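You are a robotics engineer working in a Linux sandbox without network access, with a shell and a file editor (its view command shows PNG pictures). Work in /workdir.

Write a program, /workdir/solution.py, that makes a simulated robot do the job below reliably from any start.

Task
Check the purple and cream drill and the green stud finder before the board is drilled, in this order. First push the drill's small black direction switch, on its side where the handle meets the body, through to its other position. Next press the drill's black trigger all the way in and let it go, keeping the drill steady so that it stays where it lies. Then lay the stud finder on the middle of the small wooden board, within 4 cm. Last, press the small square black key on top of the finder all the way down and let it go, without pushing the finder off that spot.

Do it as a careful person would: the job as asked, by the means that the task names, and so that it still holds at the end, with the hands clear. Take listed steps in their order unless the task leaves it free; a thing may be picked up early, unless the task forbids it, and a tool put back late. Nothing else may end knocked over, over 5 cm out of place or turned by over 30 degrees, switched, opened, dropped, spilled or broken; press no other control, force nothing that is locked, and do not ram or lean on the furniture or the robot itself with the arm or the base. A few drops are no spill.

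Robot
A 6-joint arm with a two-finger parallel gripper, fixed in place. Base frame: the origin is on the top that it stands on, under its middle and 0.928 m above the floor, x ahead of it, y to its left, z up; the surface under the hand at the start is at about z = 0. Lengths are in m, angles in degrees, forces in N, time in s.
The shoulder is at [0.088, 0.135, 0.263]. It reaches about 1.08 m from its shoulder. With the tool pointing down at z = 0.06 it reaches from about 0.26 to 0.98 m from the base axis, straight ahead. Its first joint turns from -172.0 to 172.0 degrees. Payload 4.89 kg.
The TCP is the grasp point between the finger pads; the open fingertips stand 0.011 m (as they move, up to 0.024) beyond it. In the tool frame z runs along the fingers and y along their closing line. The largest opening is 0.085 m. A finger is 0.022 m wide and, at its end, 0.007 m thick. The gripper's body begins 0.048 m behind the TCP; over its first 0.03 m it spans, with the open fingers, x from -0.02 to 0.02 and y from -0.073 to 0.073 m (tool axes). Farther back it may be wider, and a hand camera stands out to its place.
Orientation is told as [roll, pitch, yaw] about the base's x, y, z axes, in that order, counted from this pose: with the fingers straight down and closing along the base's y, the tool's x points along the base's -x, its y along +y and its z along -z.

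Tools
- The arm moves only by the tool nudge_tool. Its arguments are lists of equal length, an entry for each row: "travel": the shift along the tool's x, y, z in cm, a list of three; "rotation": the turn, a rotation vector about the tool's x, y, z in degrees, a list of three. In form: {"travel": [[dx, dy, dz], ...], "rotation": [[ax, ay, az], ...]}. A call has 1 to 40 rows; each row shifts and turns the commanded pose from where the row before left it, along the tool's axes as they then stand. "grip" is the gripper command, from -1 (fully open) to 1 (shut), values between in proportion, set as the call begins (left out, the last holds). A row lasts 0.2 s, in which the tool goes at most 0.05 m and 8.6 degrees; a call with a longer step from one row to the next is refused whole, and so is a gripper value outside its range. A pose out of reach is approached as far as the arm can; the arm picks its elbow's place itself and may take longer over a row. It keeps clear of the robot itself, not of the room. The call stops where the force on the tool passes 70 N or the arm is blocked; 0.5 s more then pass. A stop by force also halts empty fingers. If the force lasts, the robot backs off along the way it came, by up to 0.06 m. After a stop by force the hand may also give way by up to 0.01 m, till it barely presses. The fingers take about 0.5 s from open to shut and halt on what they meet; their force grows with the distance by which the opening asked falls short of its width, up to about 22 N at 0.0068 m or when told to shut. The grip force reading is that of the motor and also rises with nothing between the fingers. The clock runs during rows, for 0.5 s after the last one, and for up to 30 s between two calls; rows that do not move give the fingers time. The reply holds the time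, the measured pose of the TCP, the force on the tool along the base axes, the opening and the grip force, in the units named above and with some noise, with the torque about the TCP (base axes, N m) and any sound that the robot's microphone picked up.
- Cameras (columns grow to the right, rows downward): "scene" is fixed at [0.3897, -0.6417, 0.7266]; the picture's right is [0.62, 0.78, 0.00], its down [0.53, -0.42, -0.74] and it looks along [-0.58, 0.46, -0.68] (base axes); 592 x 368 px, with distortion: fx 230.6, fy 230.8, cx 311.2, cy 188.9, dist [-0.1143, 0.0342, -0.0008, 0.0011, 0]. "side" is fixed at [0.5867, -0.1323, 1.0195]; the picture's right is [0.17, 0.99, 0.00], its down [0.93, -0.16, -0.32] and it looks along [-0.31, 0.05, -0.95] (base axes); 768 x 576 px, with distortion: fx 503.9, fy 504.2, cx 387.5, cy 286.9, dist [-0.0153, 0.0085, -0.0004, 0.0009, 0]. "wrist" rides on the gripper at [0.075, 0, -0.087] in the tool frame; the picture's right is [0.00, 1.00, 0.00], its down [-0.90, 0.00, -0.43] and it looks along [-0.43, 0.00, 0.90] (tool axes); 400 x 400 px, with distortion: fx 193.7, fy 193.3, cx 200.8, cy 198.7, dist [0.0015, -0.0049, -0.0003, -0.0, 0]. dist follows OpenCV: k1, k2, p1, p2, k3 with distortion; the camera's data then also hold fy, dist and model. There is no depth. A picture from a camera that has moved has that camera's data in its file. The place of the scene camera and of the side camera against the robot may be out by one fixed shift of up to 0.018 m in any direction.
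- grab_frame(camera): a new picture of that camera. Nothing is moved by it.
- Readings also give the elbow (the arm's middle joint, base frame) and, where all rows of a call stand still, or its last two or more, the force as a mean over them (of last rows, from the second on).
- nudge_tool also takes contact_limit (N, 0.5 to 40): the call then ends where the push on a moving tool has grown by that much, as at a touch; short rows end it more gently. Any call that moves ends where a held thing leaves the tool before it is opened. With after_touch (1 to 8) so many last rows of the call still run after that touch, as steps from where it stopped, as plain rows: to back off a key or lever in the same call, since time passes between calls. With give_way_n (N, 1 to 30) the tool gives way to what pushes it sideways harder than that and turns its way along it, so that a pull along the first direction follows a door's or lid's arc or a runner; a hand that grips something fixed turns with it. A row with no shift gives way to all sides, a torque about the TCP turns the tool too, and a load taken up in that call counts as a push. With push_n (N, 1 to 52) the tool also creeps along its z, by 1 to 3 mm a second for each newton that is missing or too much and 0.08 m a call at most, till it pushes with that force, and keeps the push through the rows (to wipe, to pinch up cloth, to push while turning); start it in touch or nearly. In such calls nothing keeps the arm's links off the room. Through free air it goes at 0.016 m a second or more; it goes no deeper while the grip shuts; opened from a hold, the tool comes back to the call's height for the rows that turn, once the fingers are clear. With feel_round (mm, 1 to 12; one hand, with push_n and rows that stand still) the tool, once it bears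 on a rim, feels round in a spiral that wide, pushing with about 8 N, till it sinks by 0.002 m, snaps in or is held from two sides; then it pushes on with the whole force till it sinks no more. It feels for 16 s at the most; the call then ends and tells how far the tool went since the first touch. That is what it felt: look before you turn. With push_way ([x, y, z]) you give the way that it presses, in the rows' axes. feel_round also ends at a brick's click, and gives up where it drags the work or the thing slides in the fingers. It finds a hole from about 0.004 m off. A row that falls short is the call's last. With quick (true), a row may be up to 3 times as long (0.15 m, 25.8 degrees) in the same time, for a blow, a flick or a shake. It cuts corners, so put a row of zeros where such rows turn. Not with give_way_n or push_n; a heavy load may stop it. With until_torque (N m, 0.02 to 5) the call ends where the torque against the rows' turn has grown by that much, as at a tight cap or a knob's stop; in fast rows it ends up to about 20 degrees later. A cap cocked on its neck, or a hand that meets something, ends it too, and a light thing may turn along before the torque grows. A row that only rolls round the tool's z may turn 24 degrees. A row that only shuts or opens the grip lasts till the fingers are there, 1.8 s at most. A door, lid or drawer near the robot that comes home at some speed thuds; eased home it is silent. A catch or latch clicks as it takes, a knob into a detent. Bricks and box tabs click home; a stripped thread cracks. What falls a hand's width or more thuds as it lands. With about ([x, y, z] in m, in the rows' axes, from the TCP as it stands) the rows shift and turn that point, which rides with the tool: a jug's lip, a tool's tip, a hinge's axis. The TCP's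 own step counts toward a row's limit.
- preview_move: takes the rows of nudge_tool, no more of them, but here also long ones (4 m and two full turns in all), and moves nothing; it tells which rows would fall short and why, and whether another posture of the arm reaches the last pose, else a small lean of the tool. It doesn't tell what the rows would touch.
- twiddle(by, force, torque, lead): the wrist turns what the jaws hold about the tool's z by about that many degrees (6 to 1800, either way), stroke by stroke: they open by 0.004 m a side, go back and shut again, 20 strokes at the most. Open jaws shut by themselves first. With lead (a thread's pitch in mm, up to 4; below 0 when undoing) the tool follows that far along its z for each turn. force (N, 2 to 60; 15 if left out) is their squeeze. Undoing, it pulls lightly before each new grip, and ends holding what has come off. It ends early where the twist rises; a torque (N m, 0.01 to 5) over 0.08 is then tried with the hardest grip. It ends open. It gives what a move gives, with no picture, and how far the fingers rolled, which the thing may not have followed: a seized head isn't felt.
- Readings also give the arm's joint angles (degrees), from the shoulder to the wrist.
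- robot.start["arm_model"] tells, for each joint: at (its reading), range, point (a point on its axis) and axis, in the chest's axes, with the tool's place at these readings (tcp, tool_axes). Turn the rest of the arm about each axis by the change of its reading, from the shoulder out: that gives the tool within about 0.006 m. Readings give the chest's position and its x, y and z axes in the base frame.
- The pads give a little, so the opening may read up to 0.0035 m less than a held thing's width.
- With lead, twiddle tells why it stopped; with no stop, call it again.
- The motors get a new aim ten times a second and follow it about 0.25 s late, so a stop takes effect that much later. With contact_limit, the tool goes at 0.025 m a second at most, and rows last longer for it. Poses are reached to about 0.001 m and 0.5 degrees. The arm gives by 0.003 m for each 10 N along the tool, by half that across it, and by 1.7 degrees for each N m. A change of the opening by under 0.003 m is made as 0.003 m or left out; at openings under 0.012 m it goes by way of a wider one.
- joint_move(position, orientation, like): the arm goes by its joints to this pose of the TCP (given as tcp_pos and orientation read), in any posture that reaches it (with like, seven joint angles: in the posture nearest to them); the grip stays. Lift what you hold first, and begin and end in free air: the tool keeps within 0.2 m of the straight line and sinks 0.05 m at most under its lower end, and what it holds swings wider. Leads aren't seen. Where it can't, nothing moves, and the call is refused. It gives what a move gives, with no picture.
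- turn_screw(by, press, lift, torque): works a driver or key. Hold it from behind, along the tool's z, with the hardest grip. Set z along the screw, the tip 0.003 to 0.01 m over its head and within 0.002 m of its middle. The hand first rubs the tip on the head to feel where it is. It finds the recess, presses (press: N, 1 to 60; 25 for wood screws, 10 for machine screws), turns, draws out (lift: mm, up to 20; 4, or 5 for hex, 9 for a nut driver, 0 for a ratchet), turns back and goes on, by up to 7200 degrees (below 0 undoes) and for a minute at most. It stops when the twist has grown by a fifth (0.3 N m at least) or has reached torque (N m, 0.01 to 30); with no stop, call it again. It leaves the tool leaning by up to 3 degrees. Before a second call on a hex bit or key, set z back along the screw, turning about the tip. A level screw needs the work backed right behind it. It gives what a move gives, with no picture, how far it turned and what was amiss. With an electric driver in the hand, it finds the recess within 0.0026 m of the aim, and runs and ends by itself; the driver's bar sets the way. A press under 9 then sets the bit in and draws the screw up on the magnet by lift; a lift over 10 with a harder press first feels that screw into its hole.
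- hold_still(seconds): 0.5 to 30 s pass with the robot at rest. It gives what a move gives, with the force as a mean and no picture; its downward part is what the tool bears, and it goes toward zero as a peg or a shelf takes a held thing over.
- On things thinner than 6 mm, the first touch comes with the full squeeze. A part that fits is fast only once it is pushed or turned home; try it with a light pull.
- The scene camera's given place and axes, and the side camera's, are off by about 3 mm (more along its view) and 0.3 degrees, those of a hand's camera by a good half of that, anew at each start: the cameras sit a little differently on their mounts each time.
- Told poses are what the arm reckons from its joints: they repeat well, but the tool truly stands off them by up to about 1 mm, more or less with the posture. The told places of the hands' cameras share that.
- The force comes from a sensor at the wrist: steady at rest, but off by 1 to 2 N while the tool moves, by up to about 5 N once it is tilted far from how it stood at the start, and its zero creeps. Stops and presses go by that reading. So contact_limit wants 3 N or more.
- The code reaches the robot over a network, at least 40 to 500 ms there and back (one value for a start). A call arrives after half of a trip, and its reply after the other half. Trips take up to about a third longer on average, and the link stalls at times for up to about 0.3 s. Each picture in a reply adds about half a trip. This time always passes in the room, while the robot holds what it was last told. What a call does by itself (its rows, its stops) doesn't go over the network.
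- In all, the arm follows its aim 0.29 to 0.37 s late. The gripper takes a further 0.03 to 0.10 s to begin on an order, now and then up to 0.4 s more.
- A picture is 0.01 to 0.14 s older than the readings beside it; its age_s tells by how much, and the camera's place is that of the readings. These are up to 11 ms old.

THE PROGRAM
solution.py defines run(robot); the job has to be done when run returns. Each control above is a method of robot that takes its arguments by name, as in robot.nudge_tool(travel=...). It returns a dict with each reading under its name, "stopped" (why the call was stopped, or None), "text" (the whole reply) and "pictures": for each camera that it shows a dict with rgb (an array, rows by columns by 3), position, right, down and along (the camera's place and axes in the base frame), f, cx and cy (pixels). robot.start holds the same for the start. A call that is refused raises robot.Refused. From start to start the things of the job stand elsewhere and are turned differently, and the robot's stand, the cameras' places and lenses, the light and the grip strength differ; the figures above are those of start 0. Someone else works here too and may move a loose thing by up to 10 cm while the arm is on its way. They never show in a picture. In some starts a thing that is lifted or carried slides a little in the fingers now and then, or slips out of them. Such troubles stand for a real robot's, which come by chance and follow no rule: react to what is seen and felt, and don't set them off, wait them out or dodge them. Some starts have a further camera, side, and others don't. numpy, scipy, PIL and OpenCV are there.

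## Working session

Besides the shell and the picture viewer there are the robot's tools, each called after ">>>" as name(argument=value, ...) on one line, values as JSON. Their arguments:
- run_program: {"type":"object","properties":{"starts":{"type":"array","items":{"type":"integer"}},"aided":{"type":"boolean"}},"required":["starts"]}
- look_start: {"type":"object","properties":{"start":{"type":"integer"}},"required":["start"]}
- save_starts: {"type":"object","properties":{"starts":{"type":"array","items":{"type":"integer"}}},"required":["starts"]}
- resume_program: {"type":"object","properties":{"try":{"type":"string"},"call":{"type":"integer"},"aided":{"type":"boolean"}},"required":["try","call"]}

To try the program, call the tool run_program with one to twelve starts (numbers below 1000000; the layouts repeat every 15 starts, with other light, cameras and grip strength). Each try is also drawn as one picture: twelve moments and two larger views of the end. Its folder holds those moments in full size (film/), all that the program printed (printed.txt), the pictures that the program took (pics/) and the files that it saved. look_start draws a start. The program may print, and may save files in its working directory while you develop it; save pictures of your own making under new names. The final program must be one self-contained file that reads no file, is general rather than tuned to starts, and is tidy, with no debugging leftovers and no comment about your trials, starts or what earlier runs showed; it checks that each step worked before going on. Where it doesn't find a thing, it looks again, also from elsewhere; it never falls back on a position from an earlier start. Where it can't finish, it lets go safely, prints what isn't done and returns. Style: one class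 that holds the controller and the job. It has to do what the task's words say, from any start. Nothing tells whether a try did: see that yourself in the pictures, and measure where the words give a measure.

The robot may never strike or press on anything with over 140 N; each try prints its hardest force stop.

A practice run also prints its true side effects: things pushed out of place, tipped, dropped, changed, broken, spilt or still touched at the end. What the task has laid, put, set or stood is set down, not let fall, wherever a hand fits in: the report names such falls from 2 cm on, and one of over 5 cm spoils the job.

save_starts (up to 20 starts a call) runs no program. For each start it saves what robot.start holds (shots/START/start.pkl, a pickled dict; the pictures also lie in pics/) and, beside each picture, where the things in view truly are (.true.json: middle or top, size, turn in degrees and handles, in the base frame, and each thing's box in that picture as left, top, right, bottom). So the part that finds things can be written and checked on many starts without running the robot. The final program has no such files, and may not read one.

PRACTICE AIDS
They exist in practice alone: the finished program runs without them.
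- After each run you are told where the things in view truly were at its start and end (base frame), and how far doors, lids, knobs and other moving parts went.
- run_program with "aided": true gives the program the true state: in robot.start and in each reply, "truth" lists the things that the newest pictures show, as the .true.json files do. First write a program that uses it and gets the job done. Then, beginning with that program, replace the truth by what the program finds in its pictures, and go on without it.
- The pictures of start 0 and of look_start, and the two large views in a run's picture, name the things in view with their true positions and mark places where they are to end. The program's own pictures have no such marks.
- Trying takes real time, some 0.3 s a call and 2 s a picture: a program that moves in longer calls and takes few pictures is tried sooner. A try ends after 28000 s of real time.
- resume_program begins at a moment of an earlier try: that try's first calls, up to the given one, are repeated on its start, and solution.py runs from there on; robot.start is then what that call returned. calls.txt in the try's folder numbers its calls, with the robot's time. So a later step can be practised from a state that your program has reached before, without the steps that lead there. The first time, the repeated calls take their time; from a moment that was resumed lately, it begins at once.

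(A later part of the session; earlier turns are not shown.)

```bash
cd /workdir && ls -la . src && cat src/a_head.py && cat src/b_vision.py
```

```text
.:
total 88
drwxr-xr-x  8 agent agent 4096 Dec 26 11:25 .
drwxr-xr-x 22 root  root  4096 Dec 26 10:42 ..
-rw-r--r--  1 agent agent 1941 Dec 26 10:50 base.py
-rw-r--r--  1 agent agent  844 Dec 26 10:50 e1.py
-rw-r--r--  1 agent agent 1290 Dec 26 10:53 e2.py
-rw-r--r--  1 agent agent 2983 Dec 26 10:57 e3.py
-rw-r--r--  1 agent agent 2618 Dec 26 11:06 e4.py
-rw-r--r--  1 agent agent 3333 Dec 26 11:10 lib.py
drwxr-xr-x  2 agent agent 4096 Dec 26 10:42 pics
drwxr-xr-x 11 agent agent 4096 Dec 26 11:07 runs
-rw-r--r--  1 agent agent  616 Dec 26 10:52 sheet.py
drwxr-xr-x 62 agent agent 4096 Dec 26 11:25 shots
-rw-r--r--  1 agent agent 4559 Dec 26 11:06 solution.py
drwxr-xr-x  2 agent agent 4096 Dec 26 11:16 src
drwxr-xr-x  3 agent agent 4096 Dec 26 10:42 start0
-rw-r--r--  1 agent agent  531 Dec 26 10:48 summ.py
-rw-r--r--  1 agent agent  888 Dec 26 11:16 t1.py
-rw-r--r--  1 agent agent 1936 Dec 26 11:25 t2.py
-rw-r--r--  1 agent agent 1427 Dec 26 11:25 t3.py
drwxr-xr-x  2 agent agent 4096 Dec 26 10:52 v
-rw-r--r--  1 agent agent 1555 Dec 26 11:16 vis.py

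src:
total 32
drwxr-xr-x 2 agent agent  4096 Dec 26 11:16 .
drwxr-xr-x 8 agent agent  4096 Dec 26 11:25 ..
-rw-r--r-- 1 agent agent  4364 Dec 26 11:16 a_head.py
-rw-r--r-- 1 agent agent 15038 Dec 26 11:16 b_vision.py
"""Check a cordless drill and a stud finder with one arm and its wrist camera.

Poses are 4 x 4 matrices in the base frame, lengths are in metres. Things are
found by their colour or outline, and placed exactly by fitting the edges of a
simple model of each to the pictures.
"""
import itertools
from collections import namedtuple

import cv2
import numpy as np
from scipy.spatial import ConvexHull
from scipy.spatial.transform import Rotation

UP = np.array([0.0, 0.0, 1.0])


def unit(vector):
    return np.asarray(vector, float) / np.linalg.norm(vector)


def heading(angle):
    return np.array([np.cos(angle), np.sin(angle), 0.0])


def pose(origin, turn=(0.0, 0.0, 0.0)):
    """The pose with this origin, turned by a rotation vector."""
    result = np.eye(4)
    result[:3, :3] = Rotation.from_rotvec(turn).as_matrix()
    result[:3, 3] = origin
    return result


def frame(origin, z_axis, x_hint):
    """The pose with this origin and z axis whose x axis is nearest to the hint."""
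    z_axis = unit(z_axis)
    x_axis = unit(x_hint - z_axis * np.dot(x_hint, z_axis))
    result = np.eye(4)
    result[:3] = np.column_stack([x_axis, np.cross(z_axis, x_axis), z_axis, origin])
    return result


def apply(placed, points):
    return np.asarray(points, float) @ placed[:3, :3].T + placed[:3, 3]


def shifted(placed, offset):
    result = placed.copy()
    result[:3, 3] += offset
    return result


def at_height(placed, height):
    return shifted(placed, (height - placed[2, 3]) * UP)


def yaw_of(placed):
    return np.arctan2(placed[1, 0], placed[0, 0])


def gap(one, other):
    """Distance, and angle in degrees, between two poses."""
    turn = Rotation.from_matrix(one[:3, :3].T @ other[:3, :3]).magnitude()
    return np.linalg.norm(one[:3, 3] - other[:3, 3]), np.degrees(turn)


def box(xs, ys, zs):
    return np.array(list(itertools.product(xs, ys, zs)), float)


def prism(xs, profile):
    return np.array([(x, y, z) for x in xs for y, z in profile])


# A convex part whose outline shows in one channel of a picture. It is higher (sign 1)
# or lower (sign -1) there than its surroundings. With sides, only the stretches of
# the outline that face one of these directions count.
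Part = namedtuple("Part", "corners channel sign sides", defaults=[None])
# The parts of a thing, and how freely a fit may shift and turn it along its own axes.
Model = namedtuple("Model", "parts give")
EDGE_STEP = {"light": 0.035, "dark": 0.2, "green": 0.035, "purple": 0.06}

# The drill rests on its back, bit up. Its origin is on the counter under the switch,
# x runs along the switch and y from the battery to the body.
DRILL = Model(
    [Part(prism((-0.0075, 0.0075), [(-0.0125, 0.1095), (-0.039, 0.1055), (-0.036, 0.085), (-0.009, 0.09)]), "dark", 1),
     Part(box((-0.0148, 0.0037), (-0.1322, -0.1285), (0.108,)), "green", 1)]
    + [Part(prism((side * 0.028, side * 0.037), [(0.012, 0.085), (0.034, 0.089), (0.045, 0.02), (0.023, 0.016)]),
            "purple", 1, [(side, 0, 0)]) for side in (1, -1)],
    (0.03, 0.03, 0.0007, 0.002, 0.002, 0.2))
CHARGE_LAMPS = DRILL.parts[1].corners.mean(axis=0)

# The finder's origin is in the middle of its underside; x points to the display.
FINDER_SIZE = np.array([0.15, 0.065, 0.028])
FINDER_RIM = [(-0.075, 0.015), (-0.072, 0.023), (-0.064, 0.0265), (0.062, 0.0315), (0.071, 0.028), (0.075, 0.019)]
FINDER = Model(
    [Part(np.array([(x, side * y, z) for x, y in FINDER_RIM for side in (1, -1) for z in (0.005, 0.022)]), "green", 1),
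     Part(box((0.025, 0.0675), (-0.0215, 0.0215), (0.028,)), "dark", 1),
     Part(box((-0.008, 0.0145), (-0.009, 0.009), (0.028, 0.031)), "dark", 1)],
    (0.03, 0.03, 0.004, 0.04, 0.04, 0.3))
KEY_TOP = np.array([0.003, 0.0, 0.032])

# The board's origin is in the middle of its underside; x runs along its length.
BOARD_SIZE = np.array([0.18, 0.12, 0.018])
BOARD = Model([Part(box((-0.09, 0.09), (-0.06, 0.06), (0.018,)), "light", 1)], (0.03, 0.03, 0.0005, 0.002, 0.002, 0.3))

# The open fingers and the palm, in the tool's axes.
HAND = Model(
    [Part(box((-0.011, 0.011), (side * 0.0426, side * 0.0496), (-0.023, 0.0105)), "dark", 1, [(0, -side, 0), (0, 0, 1)])
     for side in (1, -1)]
    + [Part(box((0.0115,), (side * 0.008, side * 0.015), (-0.05, -0.046)), "dark", 1, [(0, 0, 1)]) for side in (1, -1)],
    (0.003, 0.003, 0.003, 0.0003, 0.0003, 0.0003))

    # ------------------------------------------------------------------ pictures

    def make_view(self, picture, on_wrist, held=None):
        """A picture as colour channels, with its camera and the pixels that the hand leaves free."""
        camera = np.eye(4)
        camera[:3] = np.column_stack([picture[key] for key in ("right", "down", "along", "position")])
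        rgb = cv2.GaussianBlur(picture["rgb"].astype(np.float32), (0, 0), 0.6)
        red, green, blue = np.moveaxis(np.log(rgb + 15), -1, 0)
        light = np.log(rgb.mean(axis=-1) + 15)
        view = {
            "camera": camera, "free": np.ones(light.shape, np.uint8),
            "lens": np.array([[picture["f"], 0, picture["cx"]], [0, picture.get("fy", picture["f"]), picture["cy"]], [0, 0, 1]]),
            "dist": np.array(picture.get("dist", np.zeros(5)), float),
            "light": light, "dark": -light, "red": red,
            "green": np.minimum(green - 0.7 * red - 0.3 * blue, green - blue),
            "purple": np.minimum(0.5 * (red + blue) - green, red - green + 0.05),
        }
        if on_wrist:
            view["tool"] = camera @ np.linalg.inv(self.mount)
            view["camera"] = shifted(camera, view["tool"][:3, :3] @ self.mount_error)
            blocks = self.hand_blocks()
            if held is not None:
                blocks.append(apply(held, FINDER.parts[0].corners * (1.06, 1.12, 1.2)))
            for block in blocks:
                pixels = self.project(view, apply(view["tool"], block))
                pixels = np.clip(pixels[np.isfinite(pixels[:, 0])], -4000, 4000).astype(np.int32)
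                cv2.fillConvexPoly(view["free"], cv2.convexHull(pixels), 0)
            view["free"] = cv2.erode(view["free"], np.ones((7, 7), np.uint8))
        return view

    def hand_blocks(self):
        """Convex blocks, in the tool's axes, that cover the hand as the wrist camera sees it."""
        half, tip = self.opening / 2, self.finger_tip(self.opening)
        blocks = [box((-0.02, 0.02), (-0.03, 0.03), (-0.09, -0.052))]
        for side in (1, -1):
            pad = box((-0.011, 0.011), (side * half, side * (half + 0.008)), (tip - 0.036, tip))
            joint = box((-0.016, 0.016), (side * half, side * (half + 0.028)), (tip - 0.045, tip - 0.034))
            root = box((-0.02, 0.02), (side * 0.008, side * 0.075), (-0.075,))
            blocks += [np.vstack([pad, joint * (0.7, 0.9, 1)]), np.vstack([joint, root])]
        return blocks

    @staticmethod
    def project(view, points):
        """Pixels of points in the base frame; NaN for those far outside the camera's field."""
        local = (np.asarray(points, float) - view["camera"][:3, 3]) @ view["camera"][:3, :3]
        depth = np.where(local[..., 2] > 0.33 * np.linalg.norm(local, axis=-1), local[..., 2], np.nan)
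        x, y = local[..., 0] / depth, local[..., 1] / depth
        k1, k2, p1, p2, k3 = view["dist"]
        r2 = x * x + y * y
        radial = 1 + r2 * (k1 + r2 * (k2 + r2 * k3))
        bent = np.stack([x * radial + 2 * p1 * x * y + p2 * (r2 + 2 * x * x),
                         y * radial + 2 * p2 * x * y + p1 * (r2 + 2 * y * y)], axis=-1)
        return bent * np.diag(view["lens"])[:2] + view["lens"][:2, 2]

    @staticmethod
    def to_level(view, pixels, height):
        """Where the rays through these pixels meet a level plane; NaN where they don't."""
        rays = cv2.undistortPoints(np.asarray(pixels, float).reshape(-1, 1, 2), view["lens"], view["dist"])[:, 0]
        rays = np.column_stack([rays, np.ones(len(rays))]) @ view["camera"][:3, :3].T
        fall = np.where(rays[:, 2:] < -0.05, rays[:, 2:], np.nan)
        return view["camera"][:3, 3] + rays * (height - view["camera"][2, 3]) / fall

    @staticmethod
    def sample(image, pixels):
        """The image's values at a 2-D array of pixels; 0 outside of it."""
        pixels = np.nan_to_num(pixels, nan=-9.0).astype(np.float32)
        return cv2.remap(image, pixels[..., 0], pixels[..., 1], cv2.INTER_LINEAR)

    def blobs(self, view, channel, margin, height):
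        """The patches, largest first, where a channel stands out, each as points on a level plane."""
        free = view["free"] > 0
        mask = (view[channel] > np.median(view[channel][free]) + margin) & free & (view["light"] > np.log(45))
        mask = cv2.morphologyEx(mask.astype(np.uint8), cv2.MORPH_CLOSE, np.ones((3, 3), np.uint8))
        _, labels, stats, _ = cv2.connectedComponentsWithStats(mask)
        for label in 1 + np.argsort(-stats[1:, cv2.CC_STAT_AREA])[:6]:
            points = self.to_level(view, np.argwhere(labels == label)[:, ::-1], height)
            if len(points) >= 8 and np.all(np.linalg.norm(points, axis=1) < 1.2):
                yield points

    # ------------------------------------------------------------------ fitting models to pictures

    def outline(self, view, part, placed):
        """Points on a part's outline, in the thing's axes, and the outward normals in the picture."""
        pixels = self.project(view, apply(placed, part.corners))
        points, normals = [np.empty((0, 3))], [np.empty((0, 2))]
        if np.isfinite(pixels).all():
            ring = cv2.convexHull(pixels.astype(np.float32), returnPoints=False).ravel()
            for i, j in zip(ring, np.roll(ring, -1)):
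                along = pixels[j] - pixels[i]
                count = int(min(np.linalg.norm(along) / 3 + 0.6, 16))
                if count == 0:
                    continue
                normal = unit([along[1], -along[0]])
                normal *= np.sign(normal @ (pixels[i] - pixels.mean(axis=0)))
                if part.sides:
                    middle = (part.corners[i] + part.corners[j]) / 2
                    ends = self.project(view, apply(placed, middle + 0.001 * np.array([(0, 0, 0)] + part.sides)))
                    if not any(unit(end - ends[0]) @ normal > 0.7 for end in ends[1:]):
                        continue
                share = (np.arange(count)[:, None] + 1) / (count + 1)
                points.append(part.corners[i] + share * (part.corners[j] - part.corners[i]))
                normals.append(np.tile(normal, (count, 1)))
        return np.vstack(points), np.vstack(normals)

    def match_edges(self, view, part, placed, reach):
        """Outline points in free view, their normals, and how many pixels out the edge lies (NaN: none)."""
        points, normals = self.outline(view, part, placed)
        if len(points) == 0:
            return points, normals, np.empty(0)
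        spots = apply(placed, points)
        distance = np.linalg.norm(spots - view["camera"][:3, 3], axis=1).mean()
        span = np.ceil(np.clip(reach * view["lens"][0, 0] / distance, 2.5, 30))
        steps = np.arange(-span - 1.5, span + 1.6, 0.5)
        lines = self.project(view, spots)[:, None] + steps[:, None] * normals[:, None]
        free = self.sample(view["free"], lines) > 0
        profile = part.sign * self.sample(view[part.channel], lines)
        drop = (profile[:, :-6] + profile[:, 1:-5] - profile[:, 5:-1] - profile[:, 6:]) / 2
        drop = np.where(free[:, :-6] & free[:, 6:], drop, 0.0)
        steps = steps[3:-3]
        peak = np.zeros(drop.shape, bool)
        peak[:, 1:-1] = (drop[:, 1:-1] >= drop[:, :-2]) & (drop[:, 1:-1] > drop[:, 2:])
        peak &= drop > EDGE_STEP[part.channel]
        merit = np.where(peak, np.sqrt(np.abs(drop)) * np.exp(-0.5 * (steps / span) ** 2), 0.0)
        best = np.clip(merit.argmax(axis=1), 1, len(steps) - 2)
        before, here, after = (drop[np.arange(len(best)), best + k] for k in (-1, 0, 1))
        offsets = steps[best] + 0.25 * (after - before) / np.maximum(2 * here - before - after, 1e-6)
        offsets[~peak.any(axis=1)] = np.nan
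        middle = free.shape[1] // 2
        seen = free[:, middle - 5] & free[:, middle + 5]
        return points[seen], normals[seen], offsets[seen]

    def fit(self, model, guess, views, reach):
        """Fit a model from a guess that is within reach. Gives the pose and the share of edges found."""
        change, give = np.zeros(6), np.array(model.give)
        for narrowing in (1.0, 1.0, 0.6, 0.4, 0.2, 0.1, 0.1):
            placed = guess @ pose(change[:3], change[3:])
            nudged = [placed @ pose(step[:3], step[3:]) for step in np.vstack([np.zeros(6), 1e-5 * np.eye(6)])]
            slopes, offsets = [], []
            for view, part in itertools.product(views, model.parts):
                points, normals, found = self.match_edges(view, part, placed, reach * narrowing)
                pixels = self.project(view, np.array([apply(each, points) for each in nudged]))
                slopes.append(np.einsum("knc,nc->nk", pixels[1:] - pixels[0], normals) / 1e-5)
                offsets.append(found)
            slopes, offsets = np.vstack(slopes), np.concatenate(offsets)
            slopes, offsets = slopes[np.isfinite(offsets)], offsets[np.isfinite(offsets)]
            if len(offsets) < 8:
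                return guess, 0.0
            step = np.zeros(6)
            for _ in range(5):
                misses = offsets - slopes @ step
                weighted = slopes.T * 0.3 / (1 + (misses / max(0.6, 1.3 * np.median(np.abs(misses)))) ** 2)
                step = np.linalg.solve(weighted @ slopes + np.diag(give ** -2), weighted @ offsets - change / give ** 2)
            change += step
        placed = guess @ pose(change[:3], change[3:])
        return placed, self.agreement(model, placed, views)

    def agreement(self, model, placed, views):
        """The share of a model's edges that the pictures show where they should be, part by part."""
        shares, count = [], 0
        for part in model.parts:
            offsets = np.concatenate([self.match_edges(view, part, placed, 0.004)[2] for view in views])
            nearness = max(view["lens"][0, 0] / np.linalg.norm(apply(placed, part.corners.mean(axis=0)) - view["camera"][:3, 3])
                           for view in views)
            if len(offsets) >= 4:
                shares.append(np.mean(np.abs(offsets) < 1.0 + 0.0008 * nearness))
                count += len(offsets)
        if count < 16 or 2 * len(shares) <= len(model.parts):
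            return 0.0
        return 0.7 * np.mean(shares) + 0.3 * np.min(shares)

    def calibrate_camera(self, views):
        """Learn how far the wrist camera sits off its told place from where it shows the open fingers."""
        in_tool = [dict(view, camera=self.mount, free=np.ones_like(view["free"])) for view in views]
        placed, share = self.fit(HAND, np.eye(4), in_tool, 0.005)
        if share > 0.4:
            self.mount_error = -placed[:3, 3]

    # ------------------------------------------------------------------ finding things

    def drill_guesses(self, view):
        """Poses that join a purple patch, the body, to a green spot, the battery's lamps."""
        lamps = view["green"] - cv2.morphologyEx(view["green"], cv2.MORPH_OPEN, np.ones((15, 15), np.uint8))
        lamps = cv2.GaussianBlur(lamps * view["free"] * (view["light"] > np.log(70)), (0, 0), 1.5)
        pixels = np.argwhere((lamps == cv2.dilate(lamps, np.ones((9, 9), np.uint8))) & (lamps > 0.05))
        if len(pixels) == 0:
            return
        spots = self.to_level(view, pixels[np.argsort(-lamps[tuple(pixels.T)]), ::-1], CHARGE_LAMPS[2])
        for patch in itertools.islice(self.blobs(view, "purple", 0.13, 0.055), 3):
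            ways = (patch.mean(axis=0) - spots)[:, :2]
            for index in np.flatnonzero(np.abs(np.linalg.norm(ways, axis=1) - 0.165) < 0.05)[:2]:
                for skew in np.radians([0, -6, 6, -12, 12]):
                    turn = (np.arctan2(ways[index, 1], ways[index, 0]) - np.pi / 2 + skew) * UP
                    yield pose(spots[index], turn) @ pose(-CHARGE_LAMPS)

    def finder_guesses(self, view):
        """Poses that cover a green patch of about the finder's size, on the counter or on the board."""
        for level in (0.0, BOARD_SIZE[2]):
            for patch in self.blobs(view, "green", 0.11, level + 0.022):
                (x, y), (length, width), angle = cv2.minAreaRect(patch[:, :2].astype(np.float32) * 1000)
                if length < width:
                    length, width, angle = width, length, angle + 90
                if 70 < length < 220 and 35 < width < 110:
                    spare = max(0.0, FINDER_SIZE[0] - length / 1000) / 2
                    for flip, slide in itertools.product((0, 180), (-spare, spare) if spare > 0.008 else (0,)):
                        yield pose((x / 1000, y / 1000, level), np.radians(angle + flip) * UP) @ pose((slide, 0, 0))

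    def board_guesses(self, view):
        """Poses at which a board-sized rectangle is lighter than its rim all round."""
        cell, rim = 0.003, 2
        height = view["camera"][2, 3] - BOARD_SIZE[2]
        middle = view["camera"][:3, 3] + view["camera"][:3, 2] * height
        marks = np.arange(-1, 1, cell / min(0.5, 0.15 + height)) * min(0.5, 0.15 + height)
        half_length, half_width = np.rint(BOARD_SIZE[:2] / 2 / cell).astype(int)
        found = []
        for yaw in np.radians(np.arange(0, 180, 4)):
            if yaw < np.pi / 2:
                pass
            sheet = pose((middle[0], middle[1], BOARD_SIZE[2]), yaw * UP)
            grid = np.stack(np.broadcast_arrays(marks[None], marks[:, None], 0.0), axis=-1)
            pixels = self.project(view, apply(sheet, grid))
            light = self.sample(view["light"], pixels)
            free = cv2.erode(self.sample(view["free"], pixels), np.ones((2 * rim + 1,) * 2, np.uint8)).astype(np.float32)
            sides = []
            for axis, offset, run in ((1, half_length, (1, 2 * half_width - 3)), (0, half_width, (2 * half_length - 3, 1))):
                rise = np.tanh((np.roll(light, -rim + 1, axis) - np.roll(light, rim - 1, axis)) / 0.05)
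                rise = cv2.blur(rise * free, run)
                sides += [np.roll(rise, offset, axis), -np.roll(rise, -offset, axis)]
            murk = cv2.blur(free * np.abs(light - cv2.blur(light, (9, 9))), (2 * half_length - 10, 2 * half_width - 10))
            score = np.mean(sides, axis=0) + 0.3 * np.min(sides, axis=0) - 3 * murk
            row, column = np.unravel_index(score.argmax(), score.shape)
            found.append((score[row, column], at_height(sheet @ pose(grid[row, column]), 0.0)))
        found.sort(key=lambda each: -each[0])
        return [placed for score, placed in found[:4] if score > 0.25]

    def find(self, model, view, last=None):
        """A thing's best-fitting pose in a picture and its agreement, trying where it last was first."""
        best = self.fit(model, last, [view], 0.008) if last is not None else (None, 0.0)
        if best[1] < 0.75:
            guesses = self.drill_guesses if model is DRILL else self.finder_guesses if model is FINDER else self.board_guesses
            for guess in guesses(view):
                best = max(best, self.fit(model, guess, [view], 0.012), key=lambda each: each[1])
        return best
```

```bash
cd /workdir && cat lib.py vis.py sheet.py base.py e4.py; ls runs; nproc; free -g
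```

```text
import cv2,numpy as np,json,glob,pickle
def load(s): return pickle.load(open(f'shots/{s}/start.pkl','rb'))
def truth(s):
    T={}
    for f in glob.glob(f'shots/{s}/pics/*.true.json'):
        for t in json.load(open(f))['things']: T[t['name']]=t
    return T
def loadpic(path):
    d=json.load(open(path[:-4]+'.json'))
    for k in('position','right','down','along','dist'): d[k]=np.array(d[k],float)
    d['rgb']=cv2.imread(path)[:,:,::-1].copy()
    return d
def project(p,X):
    X=np.asarray(X,float)-p['position']
    z=X@p['along']; z=np.where(z>1e-3,z,np.nan)
    x=X@p['right']/z; y=X@p['down']/z
    k1,k2,p1,p2,k3=p['dist']; r=x*x+y*y
    g=1+k1*r+k2*r*r+k3*r**3
    xd=x*g+2*p1*x*y+p2*(r+2*x*x); yd=y*g+p1*(r+2*y*y)+2*p2*x*y
    return np.stack([p['cx']+p['f']*xd,p['cy']+p['fy']*yd],-1)
def ray(p,uv):
    K=np.array([[p['f'],0,p['cx']],[0,p['fy'],p['cy']],[0,0,1]])
    n=cv2.undistortPoints(np.asarray(uv,float).reshape(-1,1,2),K,p['dist']).reshape(-1,2)
    d=n[:,:1]*p['right']+n[:,1:]*p['down']+p['along']
    return d/np.linalg.norm(d,axis=1,keepdims=True)
def onz(p,uv,z):
    d=ray(p,uv); return p['position']+d*((z-p['position'][2])/d[:,2:])
def ortho(p,z=0,x0=-0.1,x1=1.0,y0=-0.8,y1=0.4,res=0.002):
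    xs=np.arange(x0,x1,res); ys=np.arange(y1,y0,-res)
    X,Y=np.meshgrid(xs,ys)
    uv=np.nan_to_num(project(p,np.stack([X,Y,np.full_like(X,z)],-1)),nan=-1).astype(np.float32)
    return cv2.remap(p['rgb'],uv[...,0],uv[...,1],cv2.INTER_LINEAR)
O=np.array([0.284,-0.231,0]); _a=np.radians(137); ex=np.array([np.cos(_a),np.sin(_a),0]); ez=np.array([0,0,1.]); ey=np.cross(ez,ex)
RD=np.column_stack([ex,ey,ez])
def D(*a): return O+np.array(a if len(a)==3 else a[0])@RD.T
def toD(X): return (np.asarray(X)-O)@RD
def crop(p,X,half=50,k=5,marks=()):
    c=project(p,X); M=np.array([[k,0,k*(half-c[0])],[0,k,k*(half-c[1])]])
    im=cv2.warpAffine(p['rgb'][:,:,::-1].copy(),M,(2*half*k,2*half*k),flags=cv2.INTER_CUBIC)
    for m in marks:
        u=(project(p,m)-c+half)*k
        if np.isfinite(u).all(): cv2.circle(im,(int(u[0]),int(u[1])),2,(0,255,255),-1)
    return im
def plane(p,o,a,b,ra,rb,res=0.0004,grid=0.01):
    A,B=np.meshgrid(np.arange(ra[0],ra[1],res),np.arange(rb[1],rb[0],-res))
    uv=np.nan_to_num(project(p,o+A[...,None]*a+B[...,None]*b),nan=-1).astype(np.float32)
    im=cv2.remap(p['rgb'][:,:,::-1].copy(),uv[...,0],uv[...,1],cv2.INTER_CUBIC)
    if grid:
        for x in np.arange(np.ceil(ra[0]/grid),ra[1]/grid)*grid:
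            for y in np.arange(np.ceil(rb[0]/grid),rb[1]/grid)*grid:
                cv2.circle(im,(int(round((x-ra[0])/res)),int(round((rb[1]-y)/res))),1 if abs(x)+abs(y)>1e-6 else 3,(0,255,255) if min(abs(x),abs(y))>1e-6 else (0,0,255),-1)
    return im
def dataset(pat='runs/005_*'):
    out=[]
    for d in sorted(glob.glob(pat)):
        log=json.load(open(d+'/log.json')); fs=sorted(glob.glob(d+'/pics/*_wrist.png'))[1:]
        assert len(fs)==len(log),(d,len(fs),len(log))
        for l,f in zip(log,fs):
            p=loadpic(f); p.update(tag=l['tag'],truth=l['truth'],opening=l['opening'],tcp=np.array(l['tcp']),R=np.array(l['R']),run=d,file=f); out.append(p)
    return out
def tri(ps,uvs):
    A=np.zeros((3,3));b=np.zeros(3)
    for p,uv in zip(ps,uvs):
        d=ray(p,uv)[0]; M=np.eye(3)-np.outer(d,d); A+=M; b+=M@p['position']
    return np.linalg.solve(A,b)
import numpy as np, lib
src=open('src/a_head.py').read()+'''
class Job:
    @staticmethod
    def finger_tip(opening):
        return 0.0533 * np.sqrt(1 - (opening / 0.114 - 0.086) ** 2) - 0.0291
'''+open('src/b_vision.py').read()
exec(src)
def mk(s):
    d=lib.load(s); j=Job(); p=d['pictures']['wrist']
    tool=np.eye(4); tool[:3,:3]=Rotation.from_euler('xyz',d['orientation'],degrees=True).as_matrix()@np.diag([-1,1,-1]); tool[:3,3]=d['tcp_pos']
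    cam=np.eye(4); cam[:3]=np.column_stack([p[k] for k in ("right","down","along","position")])
    j.mount=np.linalg.inv(tool)@cam; j.mount_error=np.zeros(3); j.opening=0.0853
    return j,d
def draw(j,view,rgb,items,k=2):
    im=rgb[:,:,::-1].copy(); im[view['free']==0]//=2; im[view['free']==0]+=np.array([60,0,0],np.uint8)
    im=cv2.resize(im,None,fx=k,fy=k,interpolation=cv2.INTER_CUBIC)
    for model,T in items:
        if T is None: continue
        for part in model.parts:
            P,N,o=j.match_edges(view,part,T,0.004)
            for u,e in zip(j.project(view,apply(T,P)),o):
                cv2.circle(im,(int(round((u[0]+.5)*k-.5)),int(round((u[1]+.5)*k-.5))),1,(0,255,0) if abs(e)<1.2 else (0,0,255),-1)
    return im
def tpose(t,z=0): return pose((t['centre'][0],t['centre'][1],z),np.radians(t['yaw'])*UP)
TD=pose((0.284,-0.231,0),np.radians(137)*UP)
def err(T,G,sym=False):
    if T is None: return 'none'
    E=np.linalg.inv(G)@T; r=np.degrees(Rotation.from_matrix(E[:3,:3]).as_rotvec())
    if sym: r[2]=(r[2]+90)%180-90
    return '%5.1f %5.1f %5.1f|%5.1f'%(*(E[:3,3]*1000),r[2])
import sys,glob,cv2,numpy as np
def sheet(fs,out,cols=4,sz=None):
    ims=[]
    for f in fs:
        im=cv2.imread(f) if isinstance(f,str) else f
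        if sz: im=cv2.resize(im,sz,interpolation=cv2.INTER_CUBIC if sz[0]>im.shape[1] else cv2.INTER_AREA)
        if isinstance(f,str): cv2.putText(im,f.split('/')[-1][:9],(3,14),0,.5,(0,0,255),1)
        ims.append(im)
    while len(ims)%cols: ims.append(np.zeros_like(ims[0]))
    cv2.imwrite(out,np.vstack([np.hstack(ims[i:i+cols]) for i in range(0,len(ims),cols)]))
if __name__=='__main__':
    sheet(sys.argv[3:],'v/s.png',int(sys.argv[1]),(int(sys.argv[2]),)*2)
import numpy as np, cv2, time
from scipy.spatial.transform import Rotation as Rot
R0=np.diag([-1.,1,-1])
def unit(v):
    v=np.asarray(v,float); return v/np.linalg.norm(v)
def frame(z,x):
    z=unit(z); x=np.asarray(x,float); x=unit(x-z*(x@z)); return np.column_stack([x,np.cross(z,x),z])
class C:
    def __init__(s,robot):
        s.r=robot; s.take(robot.start); s.truth={}; s.upd(robot.start)
    def upd(s,r):
        for t in (r.get('truth') or []):
            if isinstance(t,dict): s.truth[t['name']]=t
    def take(s,r):
        s.last=r
        if 'tcp_pos' in r:
            s.p=np.array(r['tcp_pos'],float); s.R=Rot.from_euler('xyz',r['orientation'],degrees=True).as_matrix()@R0
        return r
    def rows(s,p,R,step=0.045,ang=8,p0=None,Ra=None):
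        p0=s.p if p0 is None else p0; Ra=s.R if Ra is None else Ra
        rv=Rot.from_matrix(Ra.T@R).as_rotvec()
        n=max(1,int(np.ceil(max(np.linalg.norm(p-p0)/step,np.degrees(np.linalg.norm(rv))/ang))))
        T=[];Q=[]
        for i in range(n):
            Ri=Ra@Rot.from_rotvec(rv*i/n).as_matrix()
            T.append((Ri.T@(p-p0)/n*100).tolist()); Q.append(np.degrees(rv/n).tolist())
        return T,Q
    def go(s,p,R=None,step=0.045,v=True,**k):
        p=np.asarray(p,float); R=s.R if R is None else R
        T,Q=s.rows(p,R,step)
        for i in range(0,len(T),40):
            r=s.take(s.r.nudge_tool(travel=T[i:i+40],rotation=Q[i:i+40],**k)); s.upd(r)
            if r['stopped']: break
        if v: print('go',np.round(p,4),'err',np.round((s.p-p)*1000,1),'ang %.1f'%np.degrees(Rot.from_matrix(s.R.T@R).magnitude()),'F',r['force'],'t',r['time_s'],r['stopped'],'J',r['joint angles'],'open',r['opening'],list(r.get('pictures',{})))
        return r
    def grip(s,g):
        r=s.take(s.r.nudge_tool(travel=[[0,0,0]],rotation=[[0,0,0]],grip=g)); return r
    def snap(s,cam='wrist'):
        r=s.r.grab_frame(camera=cam); s.upd(r); return r['pictures'][cam]
import json
def run(robot):
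    c=C(robot); log=[]
    O=np.array([0.284,-0.231,0]); a=np.radians(137); ex=np.array([np.cos(a),np.sin(a),0]); ez=np.array([0,0,1.]); ey=np.cross(ez,ex)
    RD=np.column_stack([ex,ey,ez])
    D=lambda x,y,z:O+x*ex+y*ey+z*ez
    V=lambda x,y,z:x*ex+y*ey+z*ez
    Z=[[0,0,0]]
    def go(*a,**k): return c.go(*a,v=False,**k)
    def snap(tag):
        p=c.snap(); log.append(dict(tag=tag,pos=list(map(float,p['position'])),opening=c.last['opening'],tcp=list(map(float,c.p)),R=c.R.tolist(),truth=dict(c.truth)))
    def shift(v,n=1,**k):
        r=c.take(robot.nudge_tool(travel=[list(c.R.T@v*100/n)]*n+Z*2,rotation=Z*(n+2),**k)); return r
    def heard(): return [ (k,v) for k,v in c.last.items() if 'hear' in k or 'sound' in k]
    for az in (-60,-38,-15):
        u=np.array([np.cos(np.radians(az)),np.sin(np.radians(az)),0])
        go(0.38*u+[0,0,0.42],frame(0.2*u-ez,-u)); snap('look')
    th=np.radians(28); R=frame(V(0,np.sin(th),-np.cos(th)),V(0,-1,0))
    go(D(0,-0.1,0.36),frame([0,0,-1],V(0,-1,0))); snap('top')
    tcp=D(0.004,0.0035,0.084)+0.011*R[:,0]-0.0162*R[:,2]
    for b in (0.2,0.12,0.06,0.03,0.0):
        go(tcp-b*R[:,2],R,grip=1-2*0.07/0.085); snap('in%.2f'%b)
    w=c.last['opening']; x=((c.p-O)@ex)+w/2; print('pad',x,w,c.last['force'])
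    shift(ex*(0.031-x),3); x=0.031
    while x>0.019:
        x-=0.0015; r=shift(V(-0.0015,0,-0.0003)); print('  %.4f'%((c.p-O)@ex+w/2),np.round(np.array(r['force'])@RD,1),heard(),end='')
        if 'click' in r['text']: break
    print()
    shift(ex*(0.031-x),3); snap('after')
    go(tcp-0.06*R[:,2],R); snap('after6')
    c.grip(1)
    tcp=D(0,-0.030,0.113)-0.024*R[:,2]
    go(tcp-0.02*R[:,2],R); snap('trig'); go(tcp,R)
    ax=V(0,0.16,-0.987); r=shift(ax*0.002); f0=np.array(r['force'])
    for i in range(12):
        r=shift(ax*0.002); f=np.array(r['force'])-f0; print('  %.4f'%c.p[2],np.round(f@RD,1),heard(),end='')
        if -f@ax>8: break
    print(); snap('pressed'); shift(-ax*0.025,4); snap('released')
    go(tcp-0.22*R[:,2],R)
    f=c.truth['stud finder']; b=c.truth['stain sample board']
    B=np.array(b['centre']); u=unit([B[0],B[1],0]); go(B-0.14*u+[0,0,0.35],frame(-ez,-u),grip=-1); snap('board')
    F=np.array(f['centre']); u=unit([F[0],F[1],0]); go(F-0.08*u+[0,0,0.33],frame(-ez,-u)); snap('finder')
    f=c.truth['stud finder'];y=np.radians(f['yaw']); u=np.array([np.cos(y),np.sin(y),0]); F=np.array(f['centre'])
    if u@F>0:u=-u
    Rf=frame([0,0,-1],u)
    go([F[0],F[1],0.33],Rf)
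    for z in (0.2,0.11,0.06):
        go([F[0],F[1],z],Rf); snap('f%.2f'%z)
    json.dump(log,open('log.json','w'))
002_start3
003_start3
004_start3
005_start0
005_start1
005_start2
005_start4
005_start5
005_start6
2
               total        used        free      shared  buff/cache   available
Mem:               3           0           3           0           0           3
Swap:              0           0           0
```

```bash
cd /workdir && cat t2.py t3.py; ls runs/005_start0 runs/005_start0/pics | head -60; cat shots/0/pics/000_side.true.json | head -c 3000; python3 sheet.py 5 320 $(ls runs/005_start1/pics/*_wrist.png | tail -n +2)
```

```text
from vis import *
acc=[]
for s in range(60):
    j,d=mk(s); p=d['pictures']['wrist']; g=p['rgb'].astype(np.float32).mean(2)
    acc.append(g/np.median(g[250:300,160:240]))
    if s%10==0: print(s,list(d['pictures']),p['f'],p['cx'],p['cy'],p['rgb'].shape,np.round(j.mount[:3,3],4),lib.truth(s).get('cordless drill trigger',{}).get('centre'))
M=np.median(acc,0).astype(np.float32)
j,d=mk(3); v=j.make_view(d['pictures']['wrist'],True); v['camera']=j.mount
def edge(prof): 
    g=np.abs(np.diff(prof)); i=g.argmax(); lo,hi=max(0,i-3),i+4; return (g[lo:hi]*(np.arange(len(g))[lo:hi]+.5)).sum()/g[lo:hi].sum()
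def back(u,y):
    r=np.append(cv2.undistortPoints(np.array([[u]],float),v['lens'],v['dist'])[0,0],1)@j.mount[:3,:3].T; return j.mount[:3,3]+r*(y-j.mount[1,3])/r[1]
for side in(-1,1):
    def ecol(r):
        c0=110 if side<0 else 255
        return c0+edge(M[r,c0:c0+38]) if r>262 else (c0+15+edge(M[r,c0+15:c0+40]) if side<0 else c0+edge(M[r,c0:c0+20]))
    r1=np.arange(231,246); r2=np.arange(260,292)
    l1=np.polyfit(r1,[ecol(r) for r in r1],1); l2=np.polyfit(r2,[ecol(r) for r in r2],1)
    top=215+edge(M[215:235,(130 if side<0 else 272)]); rb=(l2[1]-l1[1])/(l1[0]-l2[0])
    A=(np.polyval(l1,top),top);B=(np.polyval(l1,rb),rb);C=(np.polyval(l2,295),295)
    print(side,np.round([A,B,C],1).tolist(),[np.round(back(u,side*0.0426)*1000,1) for u in(A,B,C)])
print('palm',305+edge(M[305:335,165]),305+edge(M[305:335,236]),145+edge(M[324,145:170]),232+edge(M[324,232:257]))
print(j.project(v,[[0.0115,0.015,-0.046],[0.0115,0.015,-0.0445]]))
for s in range(60):
    t=lib.truth(s); b=t.get('stain sample board'); f=t.get('stud finder')
    if s>=15:
        t0=lib.truth(s%15)
        if np.abs(np.array(b['centre'])-t0['stain sample board']['centre']).max()>0.003 or np.abs(np.array(f['centre'])-t0['stud finder']['centre']).max()>0.003: print('differs',s)
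print([s for s in range(60) if 'side' not in lib.load(s)['pictures']])
from vis import *
import vis
S=lib.dataset()
for run in sorted({p['run'] for p in S})[:3]:
    ms=[]
    for p in S:
        if p['run']==run:
            T=np.eye(4);T[:3,:3]=p['R'];T[:3,3]=p['tcp']; cam=np.eye(4); cam[:3]=np.column_stack([p[k] for k in ("right","down","along","position")]); m=np.linalg.inv(T)@cam
            ms.append(np.r_[m[:3,3]*1000,np.degrees(Rotation.from_matrix(m[:3,:3]).as_rotvec())])
    print(run,np.mean(ms,0).round(2),np.std(ms,0).round(2),mk(int(run.split('start')[1]))[0].mount[:3,3].round(4))
V=[]
for s in range(60):
    j,d=mk(s); v=j.make_view(d['pictures']['wrist'],True); V.append((j,dict(v,camera=j.mount,free=np.ones_like(v['free']))))
def hand(a):
    x0,x1,z,px,pz=a/1000
    return Model([Part(box((x0,x1),(side*0.0426,side*0.048),(-0.022,z)),"dark",1,[(0,-side,0),(0,0,1)]) for side in (1,-1)]+[Part(box((px,),(side*0.009,side*0.014),(pz-0.003,pz)),"dark",1,[(0,0,1)]) for side in(1,-1)],HAND.give)
for a in ([-10.1,8.7,11.6,11.5,-47.],[-10.1,8.7,11.6,11.5,-48.],[-10.1,8.7,11.6,9,-46.],[-10.1,8.7,11.6,7.5,-44.5]):
    H=hand(np.array(a)); R=[j.fit(H,np.eye(4),[v],0.005) for j,v in V]; t=np.array([r[0][:3,3] for r in R])*1000; q=np.array([r[1] for r in R])
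    res=[np.nanmedian(np.concatenate([j.match_edges(v,P,r[0],0.004)[2] for (j,v),r in zip(V,R)])) for P in H.parts]
    print(a,t.mean(0).round(2),t.std(0).round(2),np.sort(q)[[0,1,2,5,10,30]].round(2),np.round(res,2))
runs/005_start0:
calls.txt
film
film.png
log.json
pics
printed.txt
solution.py

runs/005_start0/pics:
000_scene.json
000_scene.png
000_side.json
000_side.png
000_wrist.json
000_wrist.png
002_wrist.json
002_wrist.png
004_wrist.json
004_wrist.png
007_wrist.json
007_wrist.png
009_wrist.json
009_wrist.png
012_wrist.json
012_wrist.png
014_wrist.json
014_wrist.png
016_wrist.json
016_wrist.png
018_wrist.json
018_wrist.png
020_wrist.json
020_wrist.png
030_wrist.json
030_wrist.png
032_wrist.json
032_wrist.png
036_wrist.json
036_wrist.png
048_wrist.json
048_wrist.png
050_wrist.json
050_wrist.png
054_wrist.json
054_wrist.png
056_wrist.json
056_wrist.png
060_wrist.json
060_wrist.png
062_wrist.json
062_wrist.png
064_wrist.json
064_wrist.png
{"time_s": 0.0, "things": [{"name": "cordless drill direction switch", "centre": [0.281, -0.229, 0.087], "handles": [[0.263, -0.212, 0.087]], "moves": "slides", "axis": [-0.73, 0.69, 0.0], "now": 0.004, "shut_open": [-0.004, 0.004], "box": [301, 293, 318, 316]}, {"name": "cordless drill trigger", "centre": [0.301, -0.213, 0.1], "handles": [[0.302, -0.212, 0.106]], "moves": "slides", "axis": [-0.11, -0.12, -0.99], "now": -0.0, "shut_open": [0.0, 0.008], "box": [310, 304, 325, 319]}, {"name": "stud finder", "centre": [0.593, -0.228, 0.014], "size": [0.15, 0.065, 0.028], "yaw": 40.0, "tilt": 0, "foot_top_z": [0.0, 0.028], "box": [299, 439, 375, 514]}, {"name": "stain sample board", "centre": [0.489, -0.091, 0.009], "size": [0.18, 0.12, 0.018], "yaw": 109.0, "tilt": 0, "foot_top_z": [0.0, 0.018], "box": [343, 356, 454, 457]}, {"name": "stud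 finder key", "centre": [0.595, -0.226, 0.029], "handles": [[0.595, -0.226, 0.032]], "moves": "slides", "axis": [0.0, 0.0, -1.0], "now": -0.0, "shut_open": [0.0, 0.003], "box": [329, 468, 343, 483]}, {"name": "phone", "centre": [0.315, 0.087, 0.006], "size": [0.078, 0.154, 0.013], "yaw": -65.0, "tilt": 0, "foot_top_z": [0.0, 0.013], "box": [432, 272, 504, 345]}, {"name": "cordless drill battery", "centre": [0.384, -0.126, 0.055], "size": [0.072, 0.057, 0.104], "yaw": 137.0, "tilt": 9, "foot_top_z": [-0.001, 0.111], "box": [353, 329, 397, 377]}, {"name": "cordless drill chuck", "centre": [0.276, -0.24, 0.173], "moves": "turns", "axis": [0.11, 0.12, 0.99], "pivot": [0.276, -0.24, 0.169], "now": -0.0, "shut_open": [0.0, 360.0], "box": [283, 275, 308, 303]}, {"name": "cordless drill", "centre": [0.308, -0.206, 0.067], "size": [0.072, 0.189, 0.148], "yaw": 137.0, "tilt": 9, "foot_top_z": [-0.022, 0.155], "box": [281, 280, 375, 362]}]}
```

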